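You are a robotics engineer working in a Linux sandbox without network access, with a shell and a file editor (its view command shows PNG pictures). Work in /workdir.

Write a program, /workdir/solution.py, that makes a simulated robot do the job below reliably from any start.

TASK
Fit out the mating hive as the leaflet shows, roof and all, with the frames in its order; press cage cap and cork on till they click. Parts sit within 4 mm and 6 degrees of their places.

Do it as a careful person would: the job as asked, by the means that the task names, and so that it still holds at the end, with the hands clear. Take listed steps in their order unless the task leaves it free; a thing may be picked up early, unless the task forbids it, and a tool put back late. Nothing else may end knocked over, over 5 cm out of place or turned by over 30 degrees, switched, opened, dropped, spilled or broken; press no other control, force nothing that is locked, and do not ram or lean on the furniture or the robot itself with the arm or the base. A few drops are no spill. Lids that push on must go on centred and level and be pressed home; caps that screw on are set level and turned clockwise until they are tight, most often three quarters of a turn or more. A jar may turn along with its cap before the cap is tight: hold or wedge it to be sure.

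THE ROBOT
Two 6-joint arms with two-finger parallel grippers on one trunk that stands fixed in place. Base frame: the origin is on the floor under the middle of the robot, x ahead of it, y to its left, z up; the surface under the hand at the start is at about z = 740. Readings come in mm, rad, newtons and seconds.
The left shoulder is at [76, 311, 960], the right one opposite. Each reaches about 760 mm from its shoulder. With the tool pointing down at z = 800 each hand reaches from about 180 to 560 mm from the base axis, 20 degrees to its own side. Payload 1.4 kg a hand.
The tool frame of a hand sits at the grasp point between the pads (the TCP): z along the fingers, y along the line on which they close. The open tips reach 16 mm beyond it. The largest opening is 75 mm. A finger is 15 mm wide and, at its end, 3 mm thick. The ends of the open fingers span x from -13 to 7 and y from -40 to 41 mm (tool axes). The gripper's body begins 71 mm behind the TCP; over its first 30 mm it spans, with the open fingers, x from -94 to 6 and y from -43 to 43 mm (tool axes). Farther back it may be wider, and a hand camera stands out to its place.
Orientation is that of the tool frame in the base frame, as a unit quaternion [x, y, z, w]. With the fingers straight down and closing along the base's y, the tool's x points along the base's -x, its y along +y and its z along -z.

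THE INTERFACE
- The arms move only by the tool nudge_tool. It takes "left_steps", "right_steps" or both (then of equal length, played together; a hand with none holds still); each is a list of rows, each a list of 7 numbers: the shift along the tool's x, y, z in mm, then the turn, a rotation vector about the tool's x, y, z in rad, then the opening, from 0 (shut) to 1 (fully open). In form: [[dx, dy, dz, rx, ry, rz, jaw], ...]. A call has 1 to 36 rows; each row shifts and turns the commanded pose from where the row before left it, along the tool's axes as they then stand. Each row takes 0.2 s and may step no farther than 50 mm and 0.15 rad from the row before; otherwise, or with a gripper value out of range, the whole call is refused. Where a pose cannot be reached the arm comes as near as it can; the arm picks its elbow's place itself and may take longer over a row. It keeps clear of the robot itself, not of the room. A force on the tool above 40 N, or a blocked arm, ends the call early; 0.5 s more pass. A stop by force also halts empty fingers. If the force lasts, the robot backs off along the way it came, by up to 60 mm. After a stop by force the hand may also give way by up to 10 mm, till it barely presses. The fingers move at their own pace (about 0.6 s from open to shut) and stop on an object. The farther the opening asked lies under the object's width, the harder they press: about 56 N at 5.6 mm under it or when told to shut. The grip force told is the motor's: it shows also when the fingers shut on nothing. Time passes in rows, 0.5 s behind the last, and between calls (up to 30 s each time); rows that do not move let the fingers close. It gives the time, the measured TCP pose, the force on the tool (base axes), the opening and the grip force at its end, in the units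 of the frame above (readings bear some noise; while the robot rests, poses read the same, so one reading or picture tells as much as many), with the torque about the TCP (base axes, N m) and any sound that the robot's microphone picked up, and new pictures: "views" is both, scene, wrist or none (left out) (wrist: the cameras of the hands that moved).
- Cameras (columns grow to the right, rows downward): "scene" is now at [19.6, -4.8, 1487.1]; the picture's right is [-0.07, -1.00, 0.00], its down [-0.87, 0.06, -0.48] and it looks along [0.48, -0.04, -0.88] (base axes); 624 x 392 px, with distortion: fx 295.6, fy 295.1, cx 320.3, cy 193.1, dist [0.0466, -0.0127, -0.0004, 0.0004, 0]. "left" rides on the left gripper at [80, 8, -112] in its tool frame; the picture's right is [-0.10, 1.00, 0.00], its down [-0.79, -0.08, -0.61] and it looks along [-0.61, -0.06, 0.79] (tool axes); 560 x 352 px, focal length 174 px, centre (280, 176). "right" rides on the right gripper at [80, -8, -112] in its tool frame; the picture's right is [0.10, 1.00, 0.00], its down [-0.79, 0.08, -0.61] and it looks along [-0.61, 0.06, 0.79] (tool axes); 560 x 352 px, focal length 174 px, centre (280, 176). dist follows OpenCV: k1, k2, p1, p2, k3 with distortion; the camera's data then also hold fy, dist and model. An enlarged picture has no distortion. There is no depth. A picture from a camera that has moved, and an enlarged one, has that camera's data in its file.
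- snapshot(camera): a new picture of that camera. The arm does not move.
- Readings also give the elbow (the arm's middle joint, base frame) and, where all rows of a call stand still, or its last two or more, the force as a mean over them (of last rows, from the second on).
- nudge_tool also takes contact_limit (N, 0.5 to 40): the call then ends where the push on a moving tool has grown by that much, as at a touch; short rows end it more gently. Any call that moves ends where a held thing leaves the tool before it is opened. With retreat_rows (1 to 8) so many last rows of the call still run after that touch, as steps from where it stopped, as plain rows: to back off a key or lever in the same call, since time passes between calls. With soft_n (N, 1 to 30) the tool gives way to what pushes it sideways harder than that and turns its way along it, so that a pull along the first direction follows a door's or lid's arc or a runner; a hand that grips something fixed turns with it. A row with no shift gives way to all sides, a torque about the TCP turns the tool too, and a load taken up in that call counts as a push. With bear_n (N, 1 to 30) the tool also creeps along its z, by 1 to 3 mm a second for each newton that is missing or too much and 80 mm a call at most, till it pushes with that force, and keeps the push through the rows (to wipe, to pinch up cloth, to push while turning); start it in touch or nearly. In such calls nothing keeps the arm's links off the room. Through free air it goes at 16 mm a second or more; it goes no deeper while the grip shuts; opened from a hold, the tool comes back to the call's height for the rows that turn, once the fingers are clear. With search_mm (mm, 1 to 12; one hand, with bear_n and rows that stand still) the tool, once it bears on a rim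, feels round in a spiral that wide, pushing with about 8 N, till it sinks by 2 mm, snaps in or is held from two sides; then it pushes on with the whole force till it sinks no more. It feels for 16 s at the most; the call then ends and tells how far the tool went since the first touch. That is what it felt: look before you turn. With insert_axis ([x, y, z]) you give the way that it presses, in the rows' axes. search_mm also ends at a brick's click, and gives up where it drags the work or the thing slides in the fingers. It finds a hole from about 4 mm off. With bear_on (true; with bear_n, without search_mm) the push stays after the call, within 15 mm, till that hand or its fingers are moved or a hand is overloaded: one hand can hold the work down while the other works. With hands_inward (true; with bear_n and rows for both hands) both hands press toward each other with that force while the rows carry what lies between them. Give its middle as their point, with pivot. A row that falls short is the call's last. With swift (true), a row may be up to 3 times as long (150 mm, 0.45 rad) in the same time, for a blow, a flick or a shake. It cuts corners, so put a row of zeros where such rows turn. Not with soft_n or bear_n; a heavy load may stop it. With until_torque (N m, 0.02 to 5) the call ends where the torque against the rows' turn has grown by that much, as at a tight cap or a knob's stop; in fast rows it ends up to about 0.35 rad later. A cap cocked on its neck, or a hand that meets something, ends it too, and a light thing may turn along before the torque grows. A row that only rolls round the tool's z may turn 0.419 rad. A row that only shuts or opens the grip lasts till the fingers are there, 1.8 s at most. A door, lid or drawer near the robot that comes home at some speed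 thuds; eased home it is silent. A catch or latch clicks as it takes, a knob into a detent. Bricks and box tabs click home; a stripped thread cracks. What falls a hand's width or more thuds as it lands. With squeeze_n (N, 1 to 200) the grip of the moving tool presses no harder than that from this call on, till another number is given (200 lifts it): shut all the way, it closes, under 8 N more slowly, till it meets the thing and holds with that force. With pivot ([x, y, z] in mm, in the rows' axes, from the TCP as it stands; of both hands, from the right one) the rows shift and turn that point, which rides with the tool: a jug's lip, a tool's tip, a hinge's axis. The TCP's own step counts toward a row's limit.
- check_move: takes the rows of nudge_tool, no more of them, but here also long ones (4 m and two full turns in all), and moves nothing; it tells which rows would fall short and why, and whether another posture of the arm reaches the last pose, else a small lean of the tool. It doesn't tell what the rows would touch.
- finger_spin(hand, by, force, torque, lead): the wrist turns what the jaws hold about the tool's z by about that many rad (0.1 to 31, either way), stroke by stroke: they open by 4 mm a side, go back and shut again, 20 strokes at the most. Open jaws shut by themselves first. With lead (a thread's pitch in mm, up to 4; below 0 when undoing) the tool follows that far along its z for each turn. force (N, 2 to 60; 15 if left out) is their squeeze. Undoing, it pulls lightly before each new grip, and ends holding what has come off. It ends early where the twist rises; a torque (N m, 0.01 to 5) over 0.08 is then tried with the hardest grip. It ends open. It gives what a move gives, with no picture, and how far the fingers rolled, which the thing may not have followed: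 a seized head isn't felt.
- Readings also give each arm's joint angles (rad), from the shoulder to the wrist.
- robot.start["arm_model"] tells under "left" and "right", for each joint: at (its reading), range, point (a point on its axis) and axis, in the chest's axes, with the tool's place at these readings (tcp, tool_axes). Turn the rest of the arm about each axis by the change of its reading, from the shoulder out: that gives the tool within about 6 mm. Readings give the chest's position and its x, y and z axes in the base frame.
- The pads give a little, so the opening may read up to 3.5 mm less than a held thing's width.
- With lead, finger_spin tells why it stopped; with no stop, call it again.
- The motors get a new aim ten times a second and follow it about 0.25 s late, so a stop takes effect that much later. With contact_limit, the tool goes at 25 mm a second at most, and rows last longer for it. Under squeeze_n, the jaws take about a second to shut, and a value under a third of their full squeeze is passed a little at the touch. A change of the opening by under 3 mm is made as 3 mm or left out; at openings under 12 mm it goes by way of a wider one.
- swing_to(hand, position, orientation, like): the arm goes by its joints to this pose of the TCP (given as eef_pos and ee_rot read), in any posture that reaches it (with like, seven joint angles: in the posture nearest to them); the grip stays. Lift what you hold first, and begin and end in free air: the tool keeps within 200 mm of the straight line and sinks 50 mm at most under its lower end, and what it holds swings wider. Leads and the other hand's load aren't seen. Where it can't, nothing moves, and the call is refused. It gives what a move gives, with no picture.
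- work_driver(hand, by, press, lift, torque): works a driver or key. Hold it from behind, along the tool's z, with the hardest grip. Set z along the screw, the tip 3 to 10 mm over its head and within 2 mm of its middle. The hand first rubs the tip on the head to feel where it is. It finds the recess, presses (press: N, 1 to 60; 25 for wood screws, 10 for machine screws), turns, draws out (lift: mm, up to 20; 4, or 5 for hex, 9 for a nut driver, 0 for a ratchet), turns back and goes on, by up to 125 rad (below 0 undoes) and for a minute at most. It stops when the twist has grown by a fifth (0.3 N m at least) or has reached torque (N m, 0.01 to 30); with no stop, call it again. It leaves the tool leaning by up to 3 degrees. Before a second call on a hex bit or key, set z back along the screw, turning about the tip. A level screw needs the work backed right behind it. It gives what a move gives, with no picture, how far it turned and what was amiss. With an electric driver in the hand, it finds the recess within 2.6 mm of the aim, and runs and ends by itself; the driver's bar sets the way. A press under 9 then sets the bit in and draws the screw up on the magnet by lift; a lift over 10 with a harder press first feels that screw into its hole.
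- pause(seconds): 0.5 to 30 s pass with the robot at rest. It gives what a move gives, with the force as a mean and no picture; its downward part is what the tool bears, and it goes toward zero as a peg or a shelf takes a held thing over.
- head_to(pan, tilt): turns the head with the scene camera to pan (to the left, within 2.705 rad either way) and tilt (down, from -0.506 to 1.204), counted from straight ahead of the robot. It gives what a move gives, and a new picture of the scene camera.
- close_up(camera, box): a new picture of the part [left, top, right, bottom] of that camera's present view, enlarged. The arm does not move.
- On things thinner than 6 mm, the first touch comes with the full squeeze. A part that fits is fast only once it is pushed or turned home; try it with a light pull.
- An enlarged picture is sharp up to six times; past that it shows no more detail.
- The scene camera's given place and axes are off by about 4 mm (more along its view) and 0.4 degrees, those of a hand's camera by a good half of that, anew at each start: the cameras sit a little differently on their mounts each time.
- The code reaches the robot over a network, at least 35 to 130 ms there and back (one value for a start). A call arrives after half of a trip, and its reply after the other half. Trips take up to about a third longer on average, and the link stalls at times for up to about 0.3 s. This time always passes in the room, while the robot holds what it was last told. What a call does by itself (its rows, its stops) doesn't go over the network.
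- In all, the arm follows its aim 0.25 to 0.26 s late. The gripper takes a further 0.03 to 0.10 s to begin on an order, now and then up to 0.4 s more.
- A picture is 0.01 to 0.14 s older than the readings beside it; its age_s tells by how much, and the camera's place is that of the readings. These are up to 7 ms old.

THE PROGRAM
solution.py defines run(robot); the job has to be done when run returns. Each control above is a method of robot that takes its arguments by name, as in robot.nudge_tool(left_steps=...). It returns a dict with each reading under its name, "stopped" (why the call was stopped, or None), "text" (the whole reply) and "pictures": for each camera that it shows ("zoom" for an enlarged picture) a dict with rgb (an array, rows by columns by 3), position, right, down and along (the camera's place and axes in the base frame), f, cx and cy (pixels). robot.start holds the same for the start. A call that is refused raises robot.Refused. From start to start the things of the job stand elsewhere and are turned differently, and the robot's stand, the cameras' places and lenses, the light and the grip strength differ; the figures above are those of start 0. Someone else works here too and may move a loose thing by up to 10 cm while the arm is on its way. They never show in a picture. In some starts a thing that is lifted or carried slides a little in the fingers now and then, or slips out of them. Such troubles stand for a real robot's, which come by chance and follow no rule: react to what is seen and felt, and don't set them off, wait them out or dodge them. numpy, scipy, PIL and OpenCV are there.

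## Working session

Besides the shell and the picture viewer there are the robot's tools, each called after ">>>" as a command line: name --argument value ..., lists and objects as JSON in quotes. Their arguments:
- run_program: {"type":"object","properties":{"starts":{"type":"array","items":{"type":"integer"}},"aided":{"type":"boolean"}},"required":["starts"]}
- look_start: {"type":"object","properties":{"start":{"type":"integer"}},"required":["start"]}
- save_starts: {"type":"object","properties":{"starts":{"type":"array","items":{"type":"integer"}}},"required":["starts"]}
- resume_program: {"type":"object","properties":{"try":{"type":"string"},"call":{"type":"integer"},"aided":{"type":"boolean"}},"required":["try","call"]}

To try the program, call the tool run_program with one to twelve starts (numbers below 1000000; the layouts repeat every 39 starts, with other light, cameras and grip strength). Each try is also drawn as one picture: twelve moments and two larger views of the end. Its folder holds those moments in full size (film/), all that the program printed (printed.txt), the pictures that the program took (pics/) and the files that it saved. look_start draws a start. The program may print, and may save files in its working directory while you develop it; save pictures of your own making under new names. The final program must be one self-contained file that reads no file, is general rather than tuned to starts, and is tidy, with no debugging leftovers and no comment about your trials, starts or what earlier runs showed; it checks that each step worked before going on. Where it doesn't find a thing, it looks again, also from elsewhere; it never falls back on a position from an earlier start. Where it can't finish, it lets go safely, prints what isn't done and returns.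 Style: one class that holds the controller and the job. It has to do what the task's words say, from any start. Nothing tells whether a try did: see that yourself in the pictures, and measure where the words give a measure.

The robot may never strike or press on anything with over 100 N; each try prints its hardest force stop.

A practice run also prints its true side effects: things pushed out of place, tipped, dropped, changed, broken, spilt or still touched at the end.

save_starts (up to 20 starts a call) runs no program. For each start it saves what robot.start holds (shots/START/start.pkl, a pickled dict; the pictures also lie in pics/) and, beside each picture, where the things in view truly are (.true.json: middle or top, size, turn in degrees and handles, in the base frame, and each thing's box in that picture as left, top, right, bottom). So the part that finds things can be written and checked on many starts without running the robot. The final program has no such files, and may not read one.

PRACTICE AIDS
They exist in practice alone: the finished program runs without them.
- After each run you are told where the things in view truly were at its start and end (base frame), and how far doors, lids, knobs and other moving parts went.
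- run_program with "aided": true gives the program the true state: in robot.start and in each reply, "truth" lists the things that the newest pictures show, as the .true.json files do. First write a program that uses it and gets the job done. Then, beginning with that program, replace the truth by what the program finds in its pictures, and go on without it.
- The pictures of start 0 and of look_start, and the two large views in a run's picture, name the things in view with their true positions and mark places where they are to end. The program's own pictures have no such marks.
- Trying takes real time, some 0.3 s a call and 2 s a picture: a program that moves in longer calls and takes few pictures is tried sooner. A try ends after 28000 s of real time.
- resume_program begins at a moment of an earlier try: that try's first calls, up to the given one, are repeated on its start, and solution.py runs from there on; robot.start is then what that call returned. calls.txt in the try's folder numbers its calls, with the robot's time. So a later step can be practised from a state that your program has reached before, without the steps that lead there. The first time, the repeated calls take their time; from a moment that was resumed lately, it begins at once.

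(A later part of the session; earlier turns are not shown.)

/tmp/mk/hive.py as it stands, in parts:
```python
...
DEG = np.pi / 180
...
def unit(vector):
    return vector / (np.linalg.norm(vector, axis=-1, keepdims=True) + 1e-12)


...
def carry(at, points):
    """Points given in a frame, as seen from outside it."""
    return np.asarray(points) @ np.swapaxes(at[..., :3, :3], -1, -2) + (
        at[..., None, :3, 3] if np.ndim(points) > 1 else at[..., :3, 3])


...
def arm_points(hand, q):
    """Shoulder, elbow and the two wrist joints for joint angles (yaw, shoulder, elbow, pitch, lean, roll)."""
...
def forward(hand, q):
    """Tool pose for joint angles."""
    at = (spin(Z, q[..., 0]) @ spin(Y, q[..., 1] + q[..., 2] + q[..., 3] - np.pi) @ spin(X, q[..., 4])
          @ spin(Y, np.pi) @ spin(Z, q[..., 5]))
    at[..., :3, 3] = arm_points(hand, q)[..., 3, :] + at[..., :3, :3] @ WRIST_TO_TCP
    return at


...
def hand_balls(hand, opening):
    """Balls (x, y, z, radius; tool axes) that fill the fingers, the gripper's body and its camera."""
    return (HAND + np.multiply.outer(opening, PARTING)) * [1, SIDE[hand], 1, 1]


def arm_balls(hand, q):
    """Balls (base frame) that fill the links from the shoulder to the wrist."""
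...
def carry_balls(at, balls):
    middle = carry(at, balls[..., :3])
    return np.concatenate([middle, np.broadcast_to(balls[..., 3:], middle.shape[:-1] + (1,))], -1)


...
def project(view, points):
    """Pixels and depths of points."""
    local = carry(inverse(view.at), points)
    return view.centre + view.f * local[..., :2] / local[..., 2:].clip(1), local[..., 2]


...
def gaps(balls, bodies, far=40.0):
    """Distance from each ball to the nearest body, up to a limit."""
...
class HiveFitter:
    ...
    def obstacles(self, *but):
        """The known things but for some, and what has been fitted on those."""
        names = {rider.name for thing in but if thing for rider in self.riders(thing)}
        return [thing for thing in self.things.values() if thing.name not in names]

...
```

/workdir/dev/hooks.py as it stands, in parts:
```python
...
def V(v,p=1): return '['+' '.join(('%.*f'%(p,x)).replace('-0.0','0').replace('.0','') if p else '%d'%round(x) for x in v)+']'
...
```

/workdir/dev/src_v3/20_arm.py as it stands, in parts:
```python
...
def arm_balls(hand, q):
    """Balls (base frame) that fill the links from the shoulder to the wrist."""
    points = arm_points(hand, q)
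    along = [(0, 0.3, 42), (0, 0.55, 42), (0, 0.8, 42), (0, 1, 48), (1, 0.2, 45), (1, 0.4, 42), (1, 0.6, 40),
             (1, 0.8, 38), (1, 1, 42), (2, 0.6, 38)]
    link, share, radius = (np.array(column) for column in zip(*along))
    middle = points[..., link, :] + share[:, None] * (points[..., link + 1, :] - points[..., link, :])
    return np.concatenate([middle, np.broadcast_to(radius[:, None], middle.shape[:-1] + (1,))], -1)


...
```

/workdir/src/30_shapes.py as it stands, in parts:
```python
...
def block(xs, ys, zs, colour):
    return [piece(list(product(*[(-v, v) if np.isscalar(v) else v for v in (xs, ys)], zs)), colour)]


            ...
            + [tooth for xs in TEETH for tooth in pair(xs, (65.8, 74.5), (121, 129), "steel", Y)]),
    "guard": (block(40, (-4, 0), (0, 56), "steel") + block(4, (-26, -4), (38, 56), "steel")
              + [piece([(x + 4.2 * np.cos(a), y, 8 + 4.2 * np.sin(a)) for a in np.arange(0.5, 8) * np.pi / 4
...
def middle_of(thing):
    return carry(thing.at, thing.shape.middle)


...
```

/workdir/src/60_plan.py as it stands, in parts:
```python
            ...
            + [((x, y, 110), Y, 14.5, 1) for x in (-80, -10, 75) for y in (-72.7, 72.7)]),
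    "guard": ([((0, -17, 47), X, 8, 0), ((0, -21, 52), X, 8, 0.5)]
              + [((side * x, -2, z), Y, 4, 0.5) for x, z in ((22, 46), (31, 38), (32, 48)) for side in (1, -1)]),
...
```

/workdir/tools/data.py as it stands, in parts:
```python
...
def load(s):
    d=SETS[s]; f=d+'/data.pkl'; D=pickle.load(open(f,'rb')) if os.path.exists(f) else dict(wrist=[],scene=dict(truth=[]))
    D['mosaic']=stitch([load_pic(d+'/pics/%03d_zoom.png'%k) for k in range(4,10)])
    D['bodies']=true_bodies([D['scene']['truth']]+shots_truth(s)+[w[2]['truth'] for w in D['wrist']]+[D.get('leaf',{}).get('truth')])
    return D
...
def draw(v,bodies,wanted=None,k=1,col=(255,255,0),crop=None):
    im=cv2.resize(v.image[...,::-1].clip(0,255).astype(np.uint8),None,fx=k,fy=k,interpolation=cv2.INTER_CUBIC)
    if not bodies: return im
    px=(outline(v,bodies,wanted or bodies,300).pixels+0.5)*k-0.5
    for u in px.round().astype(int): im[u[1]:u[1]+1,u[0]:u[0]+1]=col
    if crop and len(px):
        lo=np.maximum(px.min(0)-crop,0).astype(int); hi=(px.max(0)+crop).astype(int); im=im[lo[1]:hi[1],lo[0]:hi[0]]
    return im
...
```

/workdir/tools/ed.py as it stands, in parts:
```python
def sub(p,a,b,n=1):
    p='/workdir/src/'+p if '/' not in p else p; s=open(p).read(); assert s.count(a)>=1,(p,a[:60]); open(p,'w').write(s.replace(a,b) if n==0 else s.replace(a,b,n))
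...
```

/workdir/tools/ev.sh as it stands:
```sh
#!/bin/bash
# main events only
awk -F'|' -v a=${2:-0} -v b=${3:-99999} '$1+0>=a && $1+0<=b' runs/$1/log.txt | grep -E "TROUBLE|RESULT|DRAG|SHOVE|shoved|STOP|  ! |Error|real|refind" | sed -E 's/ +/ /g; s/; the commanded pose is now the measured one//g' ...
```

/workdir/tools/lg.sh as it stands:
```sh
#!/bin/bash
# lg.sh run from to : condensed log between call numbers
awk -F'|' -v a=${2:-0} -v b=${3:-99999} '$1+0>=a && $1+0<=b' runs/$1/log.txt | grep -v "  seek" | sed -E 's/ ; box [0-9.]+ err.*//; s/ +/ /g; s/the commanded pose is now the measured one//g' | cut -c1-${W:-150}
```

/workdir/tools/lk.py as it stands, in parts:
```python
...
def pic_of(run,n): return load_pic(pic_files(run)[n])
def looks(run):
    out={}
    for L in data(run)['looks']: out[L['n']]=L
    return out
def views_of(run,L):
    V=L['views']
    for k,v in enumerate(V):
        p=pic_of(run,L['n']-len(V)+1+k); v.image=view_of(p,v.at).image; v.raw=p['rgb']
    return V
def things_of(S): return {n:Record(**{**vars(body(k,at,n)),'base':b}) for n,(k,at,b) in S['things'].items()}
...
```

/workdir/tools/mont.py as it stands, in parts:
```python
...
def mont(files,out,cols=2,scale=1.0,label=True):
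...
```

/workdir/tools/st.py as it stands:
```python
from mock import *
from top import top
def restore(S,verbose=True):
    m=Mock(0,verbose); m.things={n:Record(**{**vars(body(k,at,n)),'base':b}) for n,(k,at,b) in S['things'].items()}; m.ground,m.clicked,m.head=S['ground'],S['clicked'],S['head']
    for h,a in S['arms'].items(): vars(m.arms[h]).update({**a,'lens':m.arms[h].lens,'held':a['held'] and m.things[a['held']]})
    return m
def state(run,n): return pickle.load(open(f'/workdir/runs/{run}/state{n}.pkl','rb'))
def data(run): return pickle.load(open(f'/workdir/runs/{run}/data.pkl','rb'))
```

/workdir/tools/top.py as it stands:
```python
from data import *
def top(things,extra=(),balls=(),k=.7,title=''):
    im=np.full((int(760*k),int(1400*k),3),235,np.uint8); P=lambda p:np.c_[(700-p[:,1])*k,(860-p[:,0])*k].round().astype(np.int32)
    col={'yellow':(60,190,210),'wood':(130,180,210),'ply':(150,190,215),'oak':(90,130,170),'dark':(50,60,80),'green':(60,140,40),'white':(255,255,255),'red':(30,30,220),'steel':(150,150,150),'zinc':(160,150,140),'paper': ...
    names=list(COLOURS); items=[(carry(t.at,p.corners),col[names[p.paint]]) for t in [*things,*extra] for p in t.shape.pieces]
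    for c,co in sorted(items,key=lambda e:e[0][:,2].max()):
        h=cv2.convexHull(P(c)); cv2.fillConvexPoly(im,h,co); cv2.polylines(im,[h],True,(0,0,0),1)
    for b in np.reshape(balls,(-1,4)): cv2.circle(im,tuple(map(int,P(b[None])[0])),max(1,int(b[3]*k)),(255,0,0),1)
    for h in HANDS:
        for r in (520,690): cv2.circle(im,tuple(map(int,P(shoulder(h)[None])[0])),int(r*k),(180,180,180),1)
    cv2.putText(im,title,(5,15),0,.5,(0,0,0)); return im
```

```bash
cd /workdir; W=150 tools/ev.sh 027_start29 | head -30; W=170 tools/lg.sh 027_start29 0 9999 | grep -A60 -m1 "PINCH guard" | grep -v settle | head -44
```

```text
19|40 STOP float [470 -520 740]
42|84 STOP cork [370 -280 740]
65|115 DRAG box [0 -40 0 0 0 -48]
70|124 refind box 0.47 [2 1 0 0 0 0] err[-1.8 1.1 0.5]
79|142 DRAG box [-60 -40 0 0 0 -12]
91|162 STOP landing board [510 480 740]
160|267 RESULT landing board True [-0.3 -0.3 0] [0 0 0]
209|324 RESULT guard False [3.6 1.8 31.1] [12.6 1.6 -9.4]
222|348 TROUBLE the guard isn't between the fingers
237|365 refind guard 0.10 [0 0 0 0 0 0] rel[14.5 22.9 3.2] tilt 39/13 TRUE[-4.5 -80.9 41.5] y1
237|365 TROUBLE the guard isn't where it was
249|377 TROUBLE the guard is in the box's way
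256|377 TROUBLE the guard is in the box's way
263|377 TROUBLE the guard is in the box's way
270|377 TROUBLE the guard is in the box's way
277|377 TROUBLE the guard is in the box's way
284|377 TROUBLE the guard is in the box's way
284|377 real 634 cpu 72
160|267 PINCH guard left cost 7.8 open [30 13] tool [32 -2 61] z [9 -1 -5] at [737 320 746]
162|274 look l [0 -3.5 2.3] 0.78 guard 0.62 err[-2.5 0.9 1.3] tilt 60/60
164|276 look l [-0.3 1.9 -1.6] 0.66 guard 0.66 err[-6 -1.1 1.3] tilt 60/60
171|286 opening 2.9
175|293 look l [-1.6 4.4 -3.3] grip[-2 -1 3 0 1 1] 0.62 guard 0.29 rel[3 0 2.4] tilt 12/13 TRUE[-5.6 -125.6 69.5] y0
179|297 look l [-0.7 2 -1.5] grip[-1 0 -1 0 0 0] 0.58 guard 0.39 rel[3.4 0.3 4.4] tilt 13/13 TRUE[-4.6 -87.6 58.5] y1
186|303 look l [-0.9 0.3 -0.7] grip[1 0 1 0 0 0] 0.58 guard 0.38 rel[3.2 -0.1 4.2] tilt 13/13 TRUE[-3.3 -87.2 58.5] y1
193|308 look l [0.2 -0.2 0] grip[-1 0 -1 0 1 0] 0.57 guard 0.36 rel[3.6 0.1 4.3] tilt 13/13 TRUE[-3.3 -87.2 60.5] y1
204|320 feed True [-2.1 -1.9 8.5 0.3 0.2 -0.6] [-6 8 10]
209|324 look l [-2.2 0.4 -1.6] 0.50 guard 0.45 rel[9 2.1 15.6] tilt 40/13 TRUE[-5.8 -81.3 41.5] y1
209|324 RESULT guard False [3.6 1.8 31.1] [12.6 1.6 -9.4]
209|324 PINCH guard right cost 1.4 open [34 34] tool [0 -17 48] z [1 -2 -10] at [339 -58 825]
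212|336 look r [1 2.2 -0.8] 0.58 guard 0.68 rel[15 8.7 11.3] tilt 40/14 TRUE[-5.8 -81.3 41.5] y1
215|339 look r [-0.2 0 -1] 0.58 guard 0.43 rel[16.9 11.7 10.5] tilt 40/13 TRUE[-5.8 -81.3 41.5] y1
222|348 opening 11.5
222|348 TROUBLE the guard isn't between the fingers
227|358 SURVEY
234|358 PINCH guard right cost 4.4 open [34 34] tool [0 -14 60] z [0 0 -10] at [337 -71 820]
236|365 look r [-0.1 0.1 1.2] 0.58 guard 0.31 rel[14.5 22.9 3.2] tilt 39/13 TRUE[-4.5 -80.9 41.5] y1
237|365 refind guard 0.10 [0 0 0 0 0 0] rel[14.5 22.9 3.2] tilt 39/13 TRUE[-4.5 -80.9 41.5] y1
237|365 opening 34.6
237|365 TROUBLE the guard isn't where it was
242|377 SURVEY
249|377 TROUBLE the guard is in the box's way
249|377 SURVEY
256|377 TROUBLE the guard is in the box's way
256|377 SURVEY
263|377 TROUBLE the guard is in the box's way
263|377 SURVEY
270|377 TROUBLE the guard is in the box's way
270|377 SURVEY
277|377 TROUBLE the guard is in the box's way
277|377 SURVEY
284|377 TROUBLE the guard is in the box's way
284|377 real 634 cpu 72
```

```bash
cd /workdir/tools; export OMP_NUM_THREADS=1; python3 lk.py 1.2 027_start29:193,209,215 027_start20:391; python3 - <<'E'
import pickle
T=pickle.load(open('/workdir/runs/027_start29/alltruth.pkl','rb'))
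for k in ('mouse guard','cage cap','landing board','hive box'): print(T[k])
E
```

```text
{'name': 'mouse guard', 'centre': [346.0, -55.0, 809.0], 'size': [80.0, 26.0, 56.0], 'yaw': -151.0, 'tilt': 39, 'foot_top_z': [762.0, 856.0]}
{'name': 'cage cap', 'centre': [607.0, -116.0, 746.0], 'size': [19.0, 19.0, 12.0], 'yaw': 132.0, 'tilt': 0, 'foot_top_z': [740.0, 752.0]}
{'name': 'landing board', 'centre': [349.0, -70.0, 759.0], 'size': [90.0, 79.0, 26.0], 'yaw': -152.0, 'tilt': 2, 'foot_top_z': [745.0, 773.0]}
{'name': 'hive box', 'centre': [384.0, -136.0, 807.0], 'size': [238.0, 169.0, 135.0], 'yaw': -152.0, 'tilt': 0, 'foot_top_z': [740.0, 875.0]}
```

View /tmp/m.png

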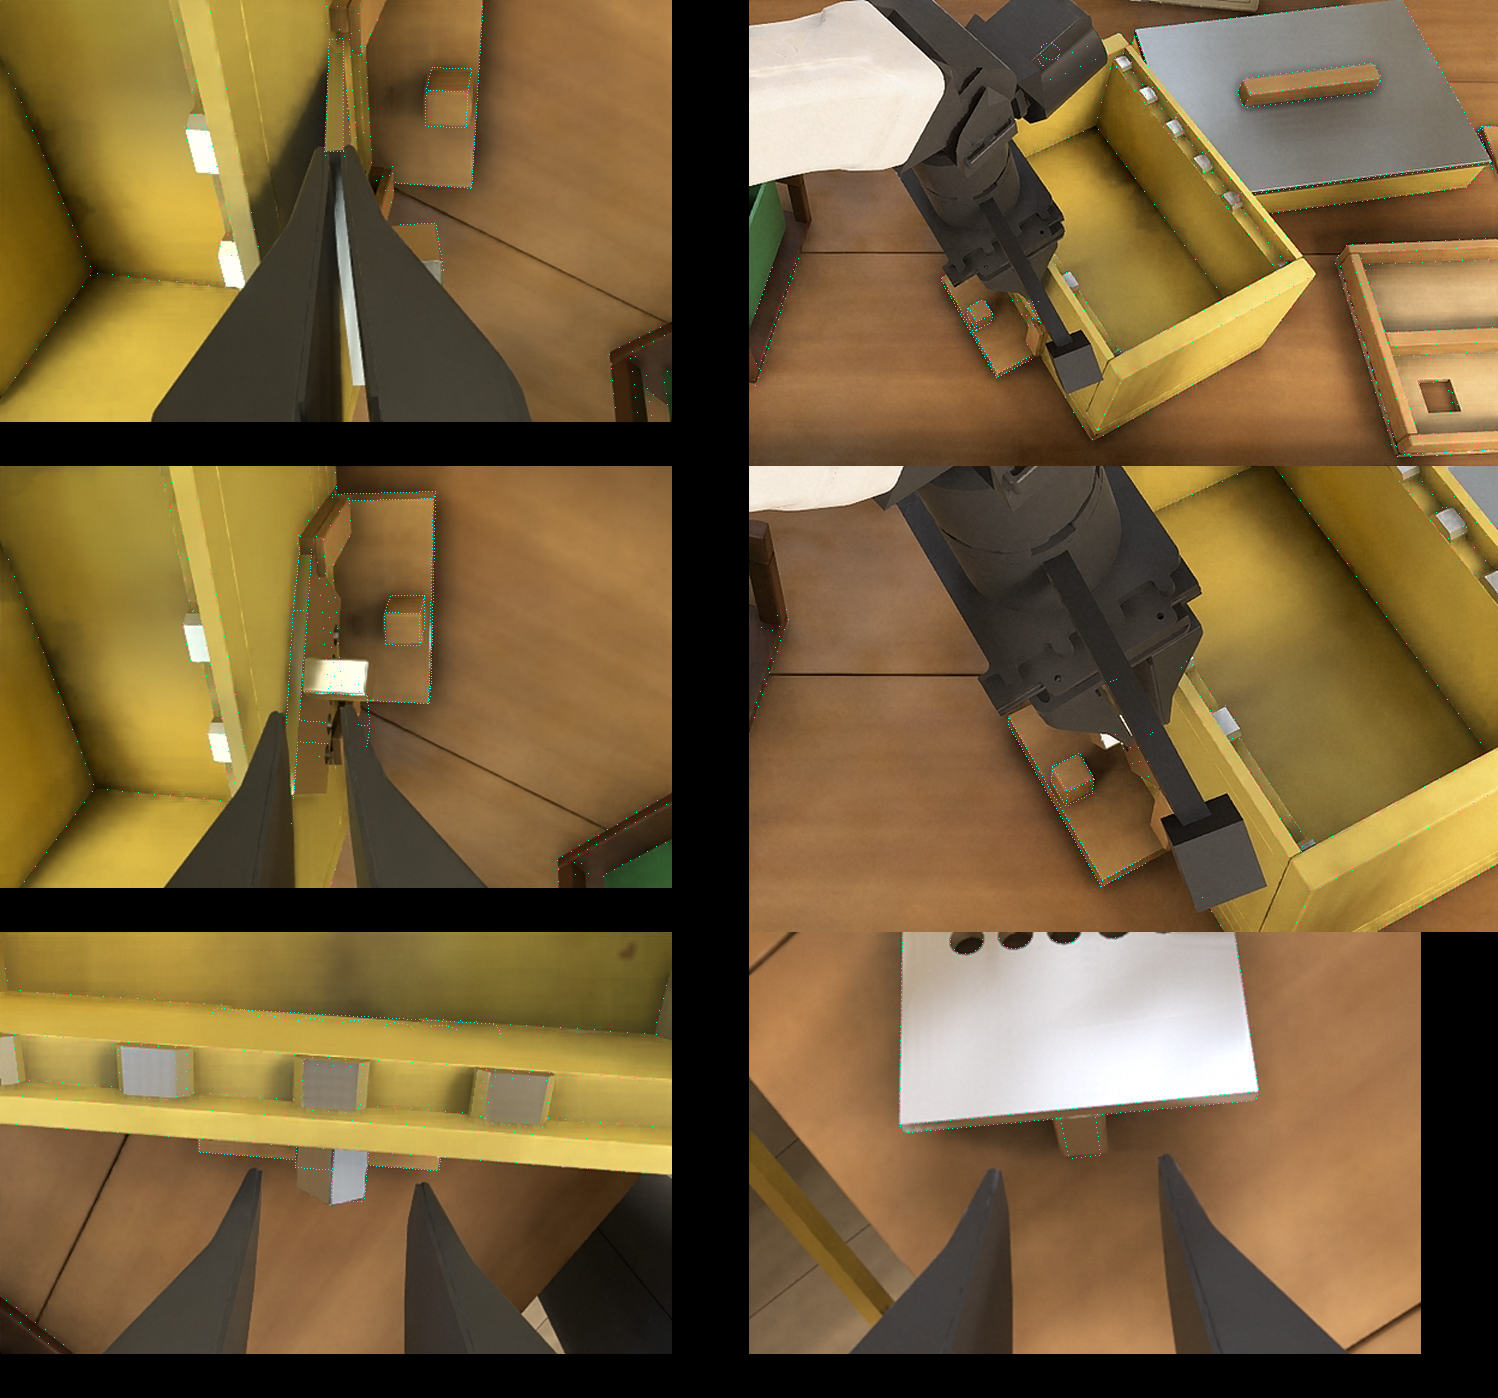

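```bash
cd /workdir/tools; export OMP_NUM_THREADS=1; cat st.py; python3 - <<'E'
from st import *
L={l[0]:l for l in data('027_start7')['log']}
np.set_printoptions(precision=2,suppress=True,linewidth=200,sign=' ',floatmode='fixed')
p=None
for n in range(993,1017):
    l=L[n]
    if l[1]!='nudge_tool': continue
    aim,q,_,_,sag,slack,f,t=l[2]['left']
    if p is not None: print(n,'daim',(aim-p[0])/DEG,'dq',(q-p[1])/DEG,'lead',(aim-q)/DEG)
    p=(aim,q)
print(sag/DEG,slack/DEG,q/DEG)
m=restore(state('027_start20',45)); L={l[0]:l for l in data('027_start20')['log']}
for n in (46,47,49,50,51):
    q=L[n][2]['left'][1]; b=arm_balls('left',q); print(n,arm_points('left',q).round(0).tolist(),forward('left',q)[:3,3].round(),{o.name:round(float(gaps(b,[o]).min())) for o in m.obstacles() if gaps(b,[o]).min()<39})
E
```

```text
from mock import *
from top import top
def restore(S,verbose=True):
    m=Mock(0,verbose); m.things={n:Record(**{**vars(body(k,at,n)),'base':b}) for n,(k,at,b) in S['things'].items()}; m.ground,m.clicked,m.head=S['ground'],S['clicked'],S['head']
    for h,a in S['arms'].items(): vars(m.arms[h]).update({**a,'lens':m.arms[h].lens,'held':a['held'] and m.things[a['held']]})
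    return m
def state(run,n): return pickle.load(open(f'/workdir/runs/{run}/state{n}.pkl','rb'))
def data(run): return pickle.load(open(f'/workdir/runs/{run}/data.pkl','rb'))
994 daim [ 0.04 -1.55  5.20 -4.23  2.22  0.16] dq [ 0.00 -1.38  4.98 -3.95  0.69  0.00] lead [-0.22 -2.24  0.93 -1.49  0.58 -0.25]
995 daim [ 0.07  0.75 -2.45  0.62 -1.90  0.12] dq [ 0.00  0.00  0.00 -0.34 -0.23  0.00] lead [-0.15 -1.49 -1.52 -0.53 -1.09 -0.13]
996 daim [ 0.04  0.45 -0.49  0.23 -0.33  0.07] dq [ 0.00  0.00 -0.17  0.00 -0.80  0.00] lead [-0.11 -1.05 -1.84 -0.29 -0.62 -0.06]
997 daim [ 0.03  0.27 -0.33  0.14  1.87  0.04] dq [ 0.00  0.00 -0.92  0.11  0.52  0.11] lead [-0.08 -0.78 -1.25 -0.26  0.73 -0.13]
998 daim [ 0.02  0.16  2.41  0.13 -0.29 -0.60] dq [ 0.00  0.00  0.11  0.00  0.00 -0.11] lead [-0.07 -0.62  1.04 -0.13  0.44 -0.61]
1001 daim [ 0.01  0.10  0.38  0.08 -1.39  0.27] dq [ 0.00  0.00  0.97 -0.11 -0.11  0.00] lead [-0.06 -0.52  0.44  0.06 -0.83 -0.35]
1002 daim [ 0.01 -1.24 -1.47  0.00  0.33  0.16] dq [ 0.00 -0.11 -0.06  0.11  0.00  0.00] lead [-0.05 -1.65 -0.97 -0.06 -0.50 -0.19]
1003 daim [ 0.00  0.51 -0.49  0.05  0.20 -0.52] dq [ 0.11  0.00 -0.92  0.00  0.00  0.00] lead [-0.16 -1.14 -0.55 -0.01 -0.30 -0.70]
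1004 daim [ 0.05  0.31  1.64  0.03 -0.77  0.30] dq [ 0.00  0.00  0.11  0.00 -0.29  0.00] lead [-0.11 -0.83  0.98  0.02 -0.78 -0.40]
1005 daim [ 0.03  0.18  0.29  0.02  0.31  0.18] dq [ 0.00  0.00  1.26  0.00  0.00  0.00] lead [-0.09 -0.65  0.01  0.04 -0.47 -0.22]
1008 daim [ 0.02  0.11 -1.55  0.01  0.19  1.17] dq [ 0.00  0.00 -0.06  0.00  0.00  0.11] lead [-0.07 -0.54 -1.48  0.05 -0.28  0.84]
1009 daim [ 0.01  0.07 -0.79  0.01  0.11  0.12] dq [ 0.00  0.00 -1.60  0.11  0.00  0.23] lead [-0.06 -0.48 -0.66 -0.06 -0.17  0.72]
1010 daim [ 0.01  0.04  2.00  0.05  0.07 -1.44] dq [-0.11  0.00  1.20  0.00  0.00 -0.11] lead [ 0.06 -0.44  0.13 -0.01 -0.10 -0.60]
1011 daim [-0.04  0.02 -1.41  0.03  1.22 -0.19] dq [ 0.11  0.00 -0.23  0.11  0.52  0.00] lead [-0.09 -0.41 -1.05 -0.10  0.60 -0.79]
1012 daim [ 0.02  0.01 -0.48  0.06 -1.72 -0.16] dq [-0.11  0.00 -1.49  0.00 -0.29 -0.11] lead [ 0.04 -0.40 -0.04 -0.03 -0.84 -0.83]
1015 daim [-0.03  0.01  1.89  0.04 -0.17  0.35] dq [ 0.00  0.00  1.60  0.29 -0.11  0.00] lead [ 0.01 -0.39  0.25 -0.28 -0.89 -0.48]
1016 daim [-0.02  1.40 -1.88  0.14  0.36 -0.23] dq [ 0.11  0.11 -0.80 -0.11  0.00 -0.11] lead [-0.13  0.90 -0.83 -0.03 -0.54 -0.59]
[-0.04 -0.38  0.00  0.06  0.00  0.05] [ 0.26  1.62  0.98  1.01  1.07  0.96] [-35.81  45.21  45.61  51.80  -6.29   9.68]
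46 [[73.0, 285.0, 960.0], [155.0, 196.0, 1195.0], [319.0, 16.0, 1129.0], [305.0, 30.0, 1057.0]] [ 299.00  125.00  914.00] {}
47 [[73.0, 285.0, 960.0], [197.0, 149.0, 1150.0], [337.0, -7.0, 1009.0], [311.0, 23.0, 946.0]] [ 268.00  144.00  833.00] {}
49 [[73.0, 285.0, 960.0], [193.0, 151.0, 1153.0], [328.0, -0.0, 1003.0], [304.0, 27.0, 939.0]] [ 264.00  144.00  819.00] {}
50 [[73.0, 285.0, 960.0], [192.0, 154.0, 1156.0], [328.0, 2.0, 1009.0], [305.0, 28.0, 943.0]] [ 266.00  142.00  821.00] {}
51 [[73.0, 285.0, 960.0], [191.0, 154.0, 1157.0], [328.0, 2.0, 1009.0], [305.0, 28.0, 944.0]] [ 266.00  142.00  822.00] {}
```

```bash
cd /workdir/tools; export OMP_NUM_THREADS=1; W=200 ./../tools/lg.sh 027_start20 45 62 2>/dev/null; cd ..; W=200 tools/lg.sh 027_start20 45 62 | head -20; ls runs/027_start20/film; cd tools; python3 - <<'E'
from st import *
S=state('027_start20',45); m=restore(S); L={l[0]:l for l in data('027_start20')['log']}
q=L[49][2]['left'][1]; a=m.arms['left']; print(a.error[:6]/DEG, m.arms['right'].parked, forward('right',L[49][2]['right'][1])[:3,3])
from lk import *
im=top(m.things.values(),balls=np.r_[arm_balls('left',q),carry_balls(forward('left',q),hand_balls('left',50))],k=.5)
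p=pic_of('027_start20',48)['rgb'][...,::-1]
mont([im,p],'/tmp/m.png',2)
E
```

```text
45|92 look l [-0.6 -1.4 -1.5] 0.64 float 0.66 err[-2.5 -1.1 0]
45|92 STOP cork [550 600 740]
45|92 PINCH cork left cost 7.4 open [62 51] tool [2 -6 26] z [-2 6 -8] at [255 175 752]
47|106 ! nudge_tool None ['the left forearm leant on something, up to 20 N']
48|106 look l [4.5 -1 0.6] 0.62 cork 0.60 err[-3.4 -3 0]
49|108 ! nudge_tool None ['the left forearm leant on something, up to 25 N']
50|109 ! nudge_tool stopped in row 2 (left hand): the arm was blocked (forearm on something outside);  ['the left forearm leant on something, up to 34 N', 'stopped in row 2 (left hand): the arm was bl
51|110 ! swing_to None ['the left forearm leant on something, up to 6 N']
51|110 opening 61.4
51|110 TROUBLE the left arm was stopped in row 2 (left hand): the arm was blocked (forearm on something outside); 
56|121 SURVEY
00_0s.png
01_37s.png
02_77s.png
03_110s.png
04_163s.png
05_212s.png
06_318s.png
07_392s.png
08_484s.png
09_579s.png
10_683s.png
11_748s.png
[-1.17  1.41 -2.05  2.79  1.47 -0.34] True [ 133.03 -558.24  999.74]
```

View /tmp/m.png

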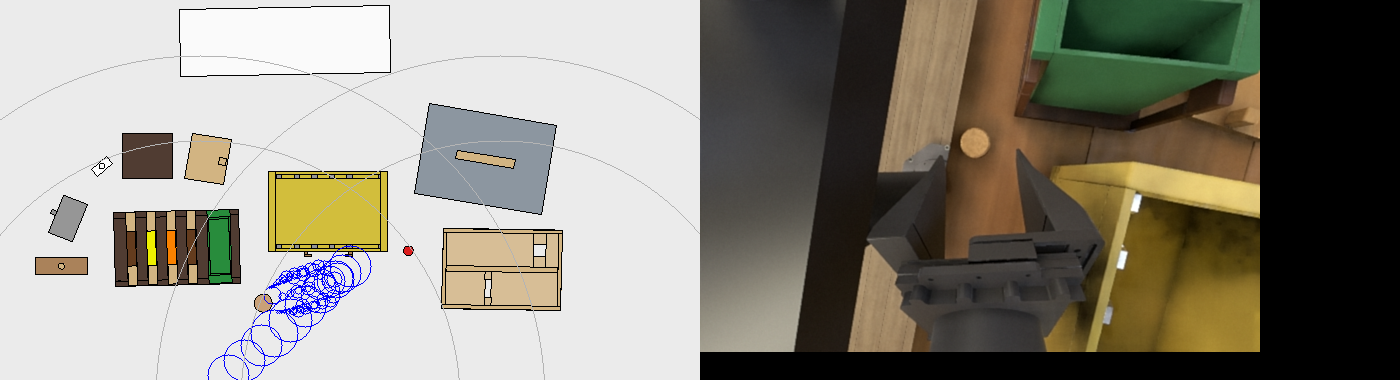

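```bash
cd /workdir; python3 -c "
import cv2,numpy as np
a=cv2.imread('runs/027_start20/film/03_110s.png'); print(a.shape); cv2.imwrite('/tmp/m.png',cv2.resize(a,None,fx=1.6,fy=1.6,interpolation=cv2.INTER_CUBIC))"; grep -h -i "leant\|blocked" runs/02*/log.txt | cut -c1-140 | sort | uniq | head -20
```

```text
(400, 640, 3)
47|106    ! nudge_tool None ['the left forearm leant on something, up to 20 N']
49|108    ! nudge_tool None ['the left forearm leant on something, up to 25 N']
500|745    ! nudge_tool stopped in row 2 (right hand): the arm was blocked; the commanded pose is now the measured one ['stopped in row 2 (r
501|746 TROUBLE the right arm was stopped in row 2 (right hand): the arm was blocked; the commanded pose is now the measured one
50|109    ! nudge_tool stopped in row 2 (left hand): the arm was blocked (forearm on something outside); the commanded pose is now the measu
51|110    ! swing_to None ['the left forearm leant on something, up to 6 N']
51|110 TROUBLE the left arm was stopped in row 2 (left hand): the arm was blocked (forearm on something outside); the commanded pose is now 
537|804    ! nudge_tool stopped in row 2 (right hand): the arm was blocked; the commanded pose is now the measured one ['stopped in row 2 (r
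538|804 TROUBLE the right arm was stopped in row 2 (right hand): the arm was blocked; the commanded pose is now the measured one
563|841    ! nudge_tool None ['the right forearm leant on something, up to 5 N']
565|842    ! nudge_tool None ['the right forearm leant on something, up to 4 N']
566|843    ! nudge_tool None ['the right forearm leant on something, up to 5 N']
567|844    ! nudge_tool None ['the right forearm leant on something, up to 5 N']
569|848    ! nudge_tool None ['the right forearm leant on something, up to 4 N']
570|849    ! nudge_tool None ['the right forearm leant on something, up to 6 N']
571|850    ! nudge_tool None ['the right forearm leant on something, up to 6 N']
572|852    ! nudge_tool None ['the right forearm leant on something, up to 5 N']
```

View /tmp/m.png

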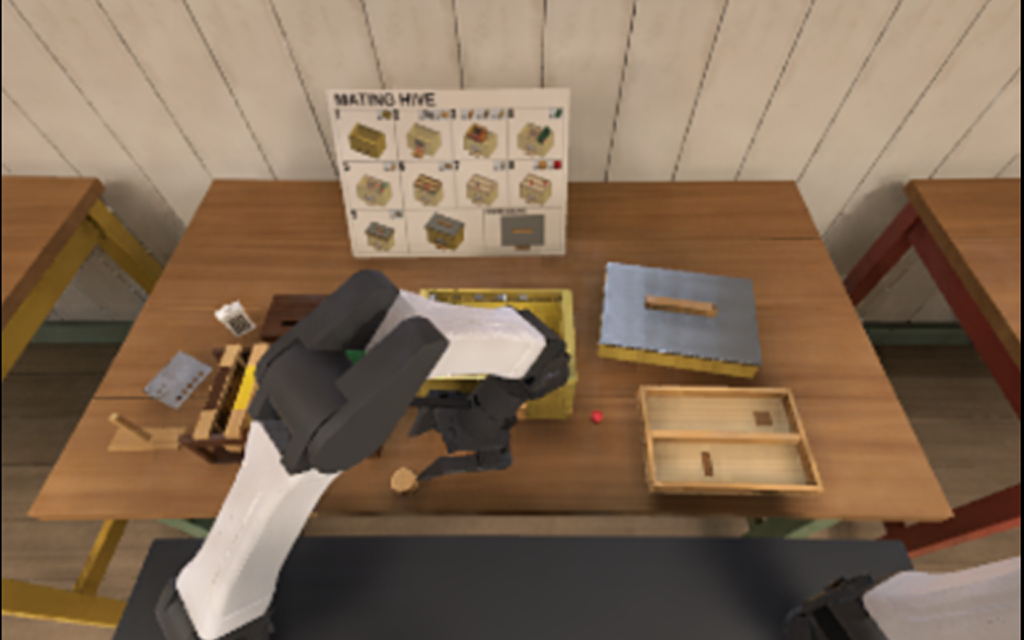

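```bash
cd /workdir/tools; export OMP_NUM_THREADS=1; cat > arm_ov.py <<'E'
from lk import *
ims=[]
for run,n in [('027_start29',193),('027_start2',952),('027_start7',217),('027_start7',1000)]:
    L=looks(run)[n]; v=views_of(run,L)[1]; a=L['post']['arms'][L['hand']]; q=a['q']+a['error'][:6]+a['error'][6:12]; h=L['hand']
    if n!=193: continue
    im=v.raw[...,::-1].copy()
    P=arm_points(h,q); aside=np.array([-np.sin(q[0]),np.cos(q[0]),0]); nrm=np.cross(aside,unit(P[2]-P[3]))
    B=np.r_[arm_balls(h,q),carry_balls(forward(h,q),hand_balls(h,4))[-20:]]
    for bs,c in ((B,(255,200,0)),([[*(P[3]+d*nrm),r] for d,r in ((35,34),(65,34))],(0,0,255))):
        for b in bs:
            p,d=project(v,np.array(b[:3])); cv2.circle(im,tuple(p.astype(int).tolist()),int(b[3]*v.f/d),c,1)
    print(nrm,P)
    ims.append(cv2.resize(im,None,fx=1.5,fy=1.5))
mont(ims,'/tmp/m.png',1)
E
python3 arm_ov.py
```

```text
[ 0.64 -0.73  0.23] [[  73.11  284.9   960.  ]
 [ 162.82  181.62 1185.79]
 [ 319.07    1.73 1102.99]
 [ 330.43  -11.35 1031.05]]
```

View /tmp/m.png

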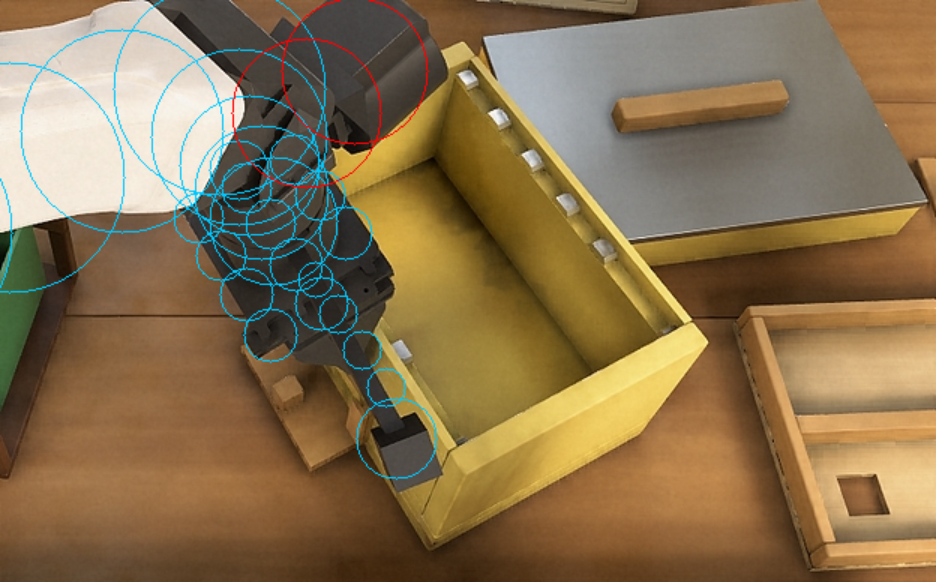

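```bash
cd /workdir; cp -r src dev/src_v4; cat ed.py 2>/dev/null || cat tools/ed.py; python3 - <<'E'
import sys; sys.path[:0]=['/workdir/tools','/workdir']
from ed import *
sub('30_shapes.py','block(4, (-26, -4), (38, 56), "steel")','block(6, (-26, -4), (38, 56), "steel")')
sub('60_plan.py','[((0, -17, 47), X, 8, 0), ((0, -21, 52), X, 8, 0.5)]','[((0, -17, 47), X, 12, 0), ((0, -21, 52), X, 12, 0.5)]')
sub('20_arm.py','''    """Balls (base frame) that fill the links from the shoulder to the wrist."""
    points = arm_points(hand, q)
    along = [(0, 0.3, 42), (0, 0.55, 42), (0, 0.8, 42), (0, 1, 48), (1, 0.2, 45), (1, 0.4, 42), (1, 0.6, 40),
             (1, 0.8, 38), (1, 1, 42), (2, 0.6, 38)]
''','''    """Balls (base frame) that fill the links from the shoulder to the wrist, and the motor that stands out there."""
    points = arm_points(hand, q)
    aside = np.stack([-np.sin(q[..., 0]), np.cos(q[..., 0]), 0 * q[..., 0]], -1)
    motor = points[..., 3, :] + 68 * np.cross(aside, unit(points[..., 2, :] - points[..., 3, :]))
    points = np.concatenate([points, motor[..., None, :]], -2)
    along = [(0, 0.3, 42), (0, 0.55, 42), (0, 0.8, 42), (0, 1, 48), (1, 0.2, 45), (1, 0.4, 42), (1, 0.6, 40),
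             (1, 0.8, 38), (1, 1, 42), (2, 0.6, 38), (3, 0.5, 36), (3, 1, 38)]
''')
E
python3 build.py; cd tools; export OMP_NUM_THREADS=1; python3 - <<'E'
from lk import *
ims=[]
for run,n,k in [('027_start7',978,0),('027_start7',978,1),('027_start7',1666,0),('027_start7',1666,1),('027_start2',341,0),('027_start2',341,1),('027_start20',299,0),('027_start20',345,0),('027_start29',164,0)]:
    L=looks(run)[n]; V=views_of(run,L)
    if k>=len(V): continue
    v=V[k]; T=things_of(L['post']); c=project(v,carry(T['guard'].at,np.array([0,-12,45.])))[0]; sc=v.f/np.linalg.norm(v.at[:3,3]-middle_of(T['guard'])); h=int(45*sc)
    v.image=v.raw.astype(np.float32); K=200/h; im=draw(v,list(T.values()),k=K); im=cv2.copyMakeBorder(im,400,400,400,400,0); c=((c+.5)*K).astype(int)+400
    ims.append(im[c[1]-200:c[1]+200,c[0]-200:c[0]+200])
mont(ims,'/tmp/m.png',5)
E
```

```text
def sub(p,a,b,n=1):
    p='/workdir/src/'+p if '/' not in p else p; s=open(p).read(); assert s.count(a)>=1,(p,a[:60]); open(p,'w').write(s.replace(a,b) if n==0 else s.replace(a,b,n))
def cut(p,a,b,new):
    p='/workdir/src/'+p if '/' not in p else p; s=open(p).read(); i=s.index(a); j=s.index(b,i) if b else len(s); open(p,'w').write(s[:i]+new+s[j:])
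```

View /tmp/m.png

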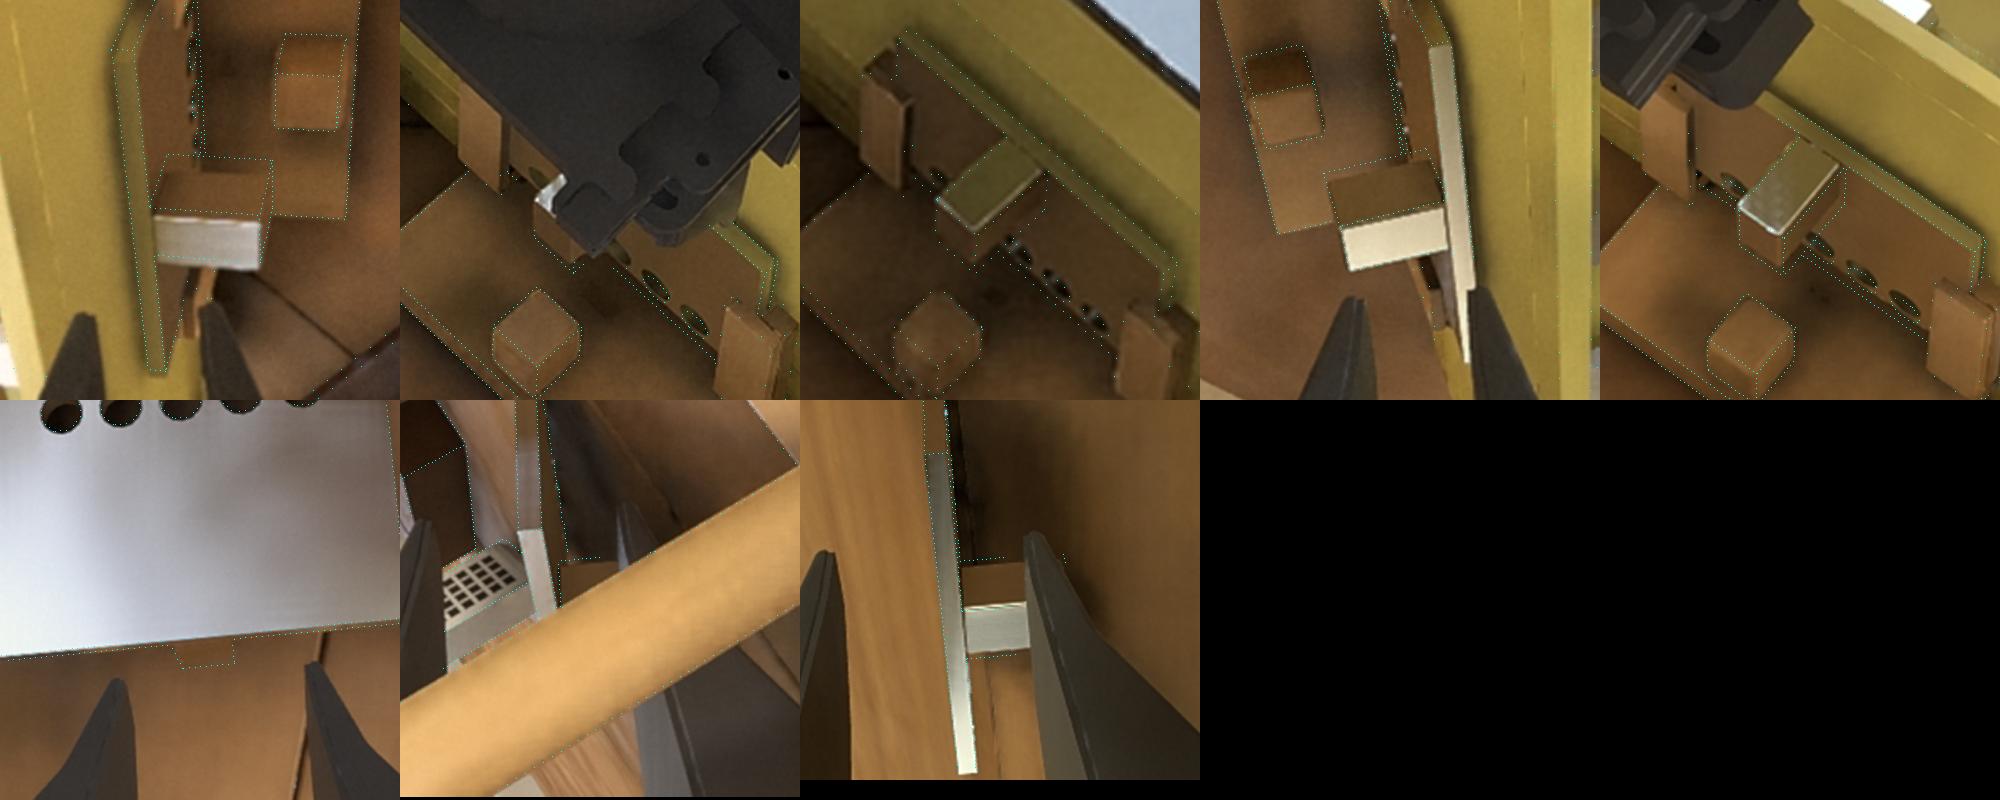

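```bash
cd /workdir/tools; cat rp.py; ls ../runs | grep -E "^02[2-7]" | tr '\n' ' '
```

```text
"replay of recorded looks with the present code"
from lk import *
KIND={'hive box':'box','mouse guard':'guard','frame feeder':'feeder','feeder float':'float','queen cage':'cage','cage cap':'cap','feed cork':'cork','hive roof':'roof','frame rack':'rack'}
class Replay(HiveFitter):
    def __init__(s,run,L):
        super().__init__(Fake); S=L['pre']; s.things=things_of(S); s.ground,s.clicked,s.head=S['ground'],set(S['clicked']),S['head']
        for h,a in S['arms'].items(): vars(s.arms[h]).update({**a,'lens':s.arms[h].lens,'held':a['held'] and s.things[a['held']]})
        s.pics=[pic_of(run,L['n']-len(L['views'])+1+k) for k in range(len(L['views']))]; s.L=L
    def order(s,control,camera,**k): p=s.pics[camera=='scene']; return {'pictures':{'zoom':p,camera:p}}
    def go(s,**k):
        L=s.L; T=s.things
        return s.look(s.arms[L['hand']],None,len(s.pics)>1,unsure=T.get(L['unsure']),loose=bool(L['loose']),guesses=L['guesses'])
def true_of(L,th):
    c=[t for t in L['truth'] or [] if KIND.get(t['name'],t['name'])==th.kind]
    return min(c,key=lambda t:np.linalg.norm(t['centre']-middle_of(th))) if c else None
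def rel_err(m,L,a,b):
    ta,tb=true_of(L,a),true_of(L,b)
    if ta and tb: return (middle_of(a)-ta['centre'])-(middle_of(b)-tb['centre']),np.arccos(a.at[2,2].clip(-1,1))/DEG-ta['tilt']
if __name__=='__main__':
    kinds=sys.argv[1].split(','); E={}
    for run in sys.argv[2:]:
        for n,L in looks(run).items():
            held=L['pre']['arms'][L['hand']]['held']
            if not held or not L['unsure'] or not any(k in held for k in kinds): continue
            m=Replay(run,L); r=m.go(); a,b=m.things[held],m.things[L['unsure']]; e=rel_err(m,L,a,b)
            if e is None: continue
            E.setdefault((run,a.kind),[]).append(np.r_[e[0],e[1],support(r,a),support(r,b)])
            if os.environ.get('V'): print(run,n,held,e[0].round(1),'%.0f'%e[1],'%.2f %.2f'%(support(r,a),support(r,b)))
    for k,v in E.items():
        v=np.array(v); print(k,len(v),'mean',v[:,:4].mean(0).round(1),'rms xy %.1f z %.1f tilt %.1f'%(np.sqrt((v[:,:2]**2).sum(1).mean()),np.sqrt((v[:,2]**2).mean()),np.sqrt((v[:,3]**2).mean())),'sup',v[:,4:].mean(0).round(2))
022_start0 022_start10 022_start19 022_start5 023_start0 023_start14 023_start19 023_start5 024_start13 024_start15 024_start27 024_start30 025_start22 025_start35 025_start36 025_start38 025_start6 026_start19 026_start20 026_start25 026_start29 027_start2 027_start20 027_start29 027_start7 
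```

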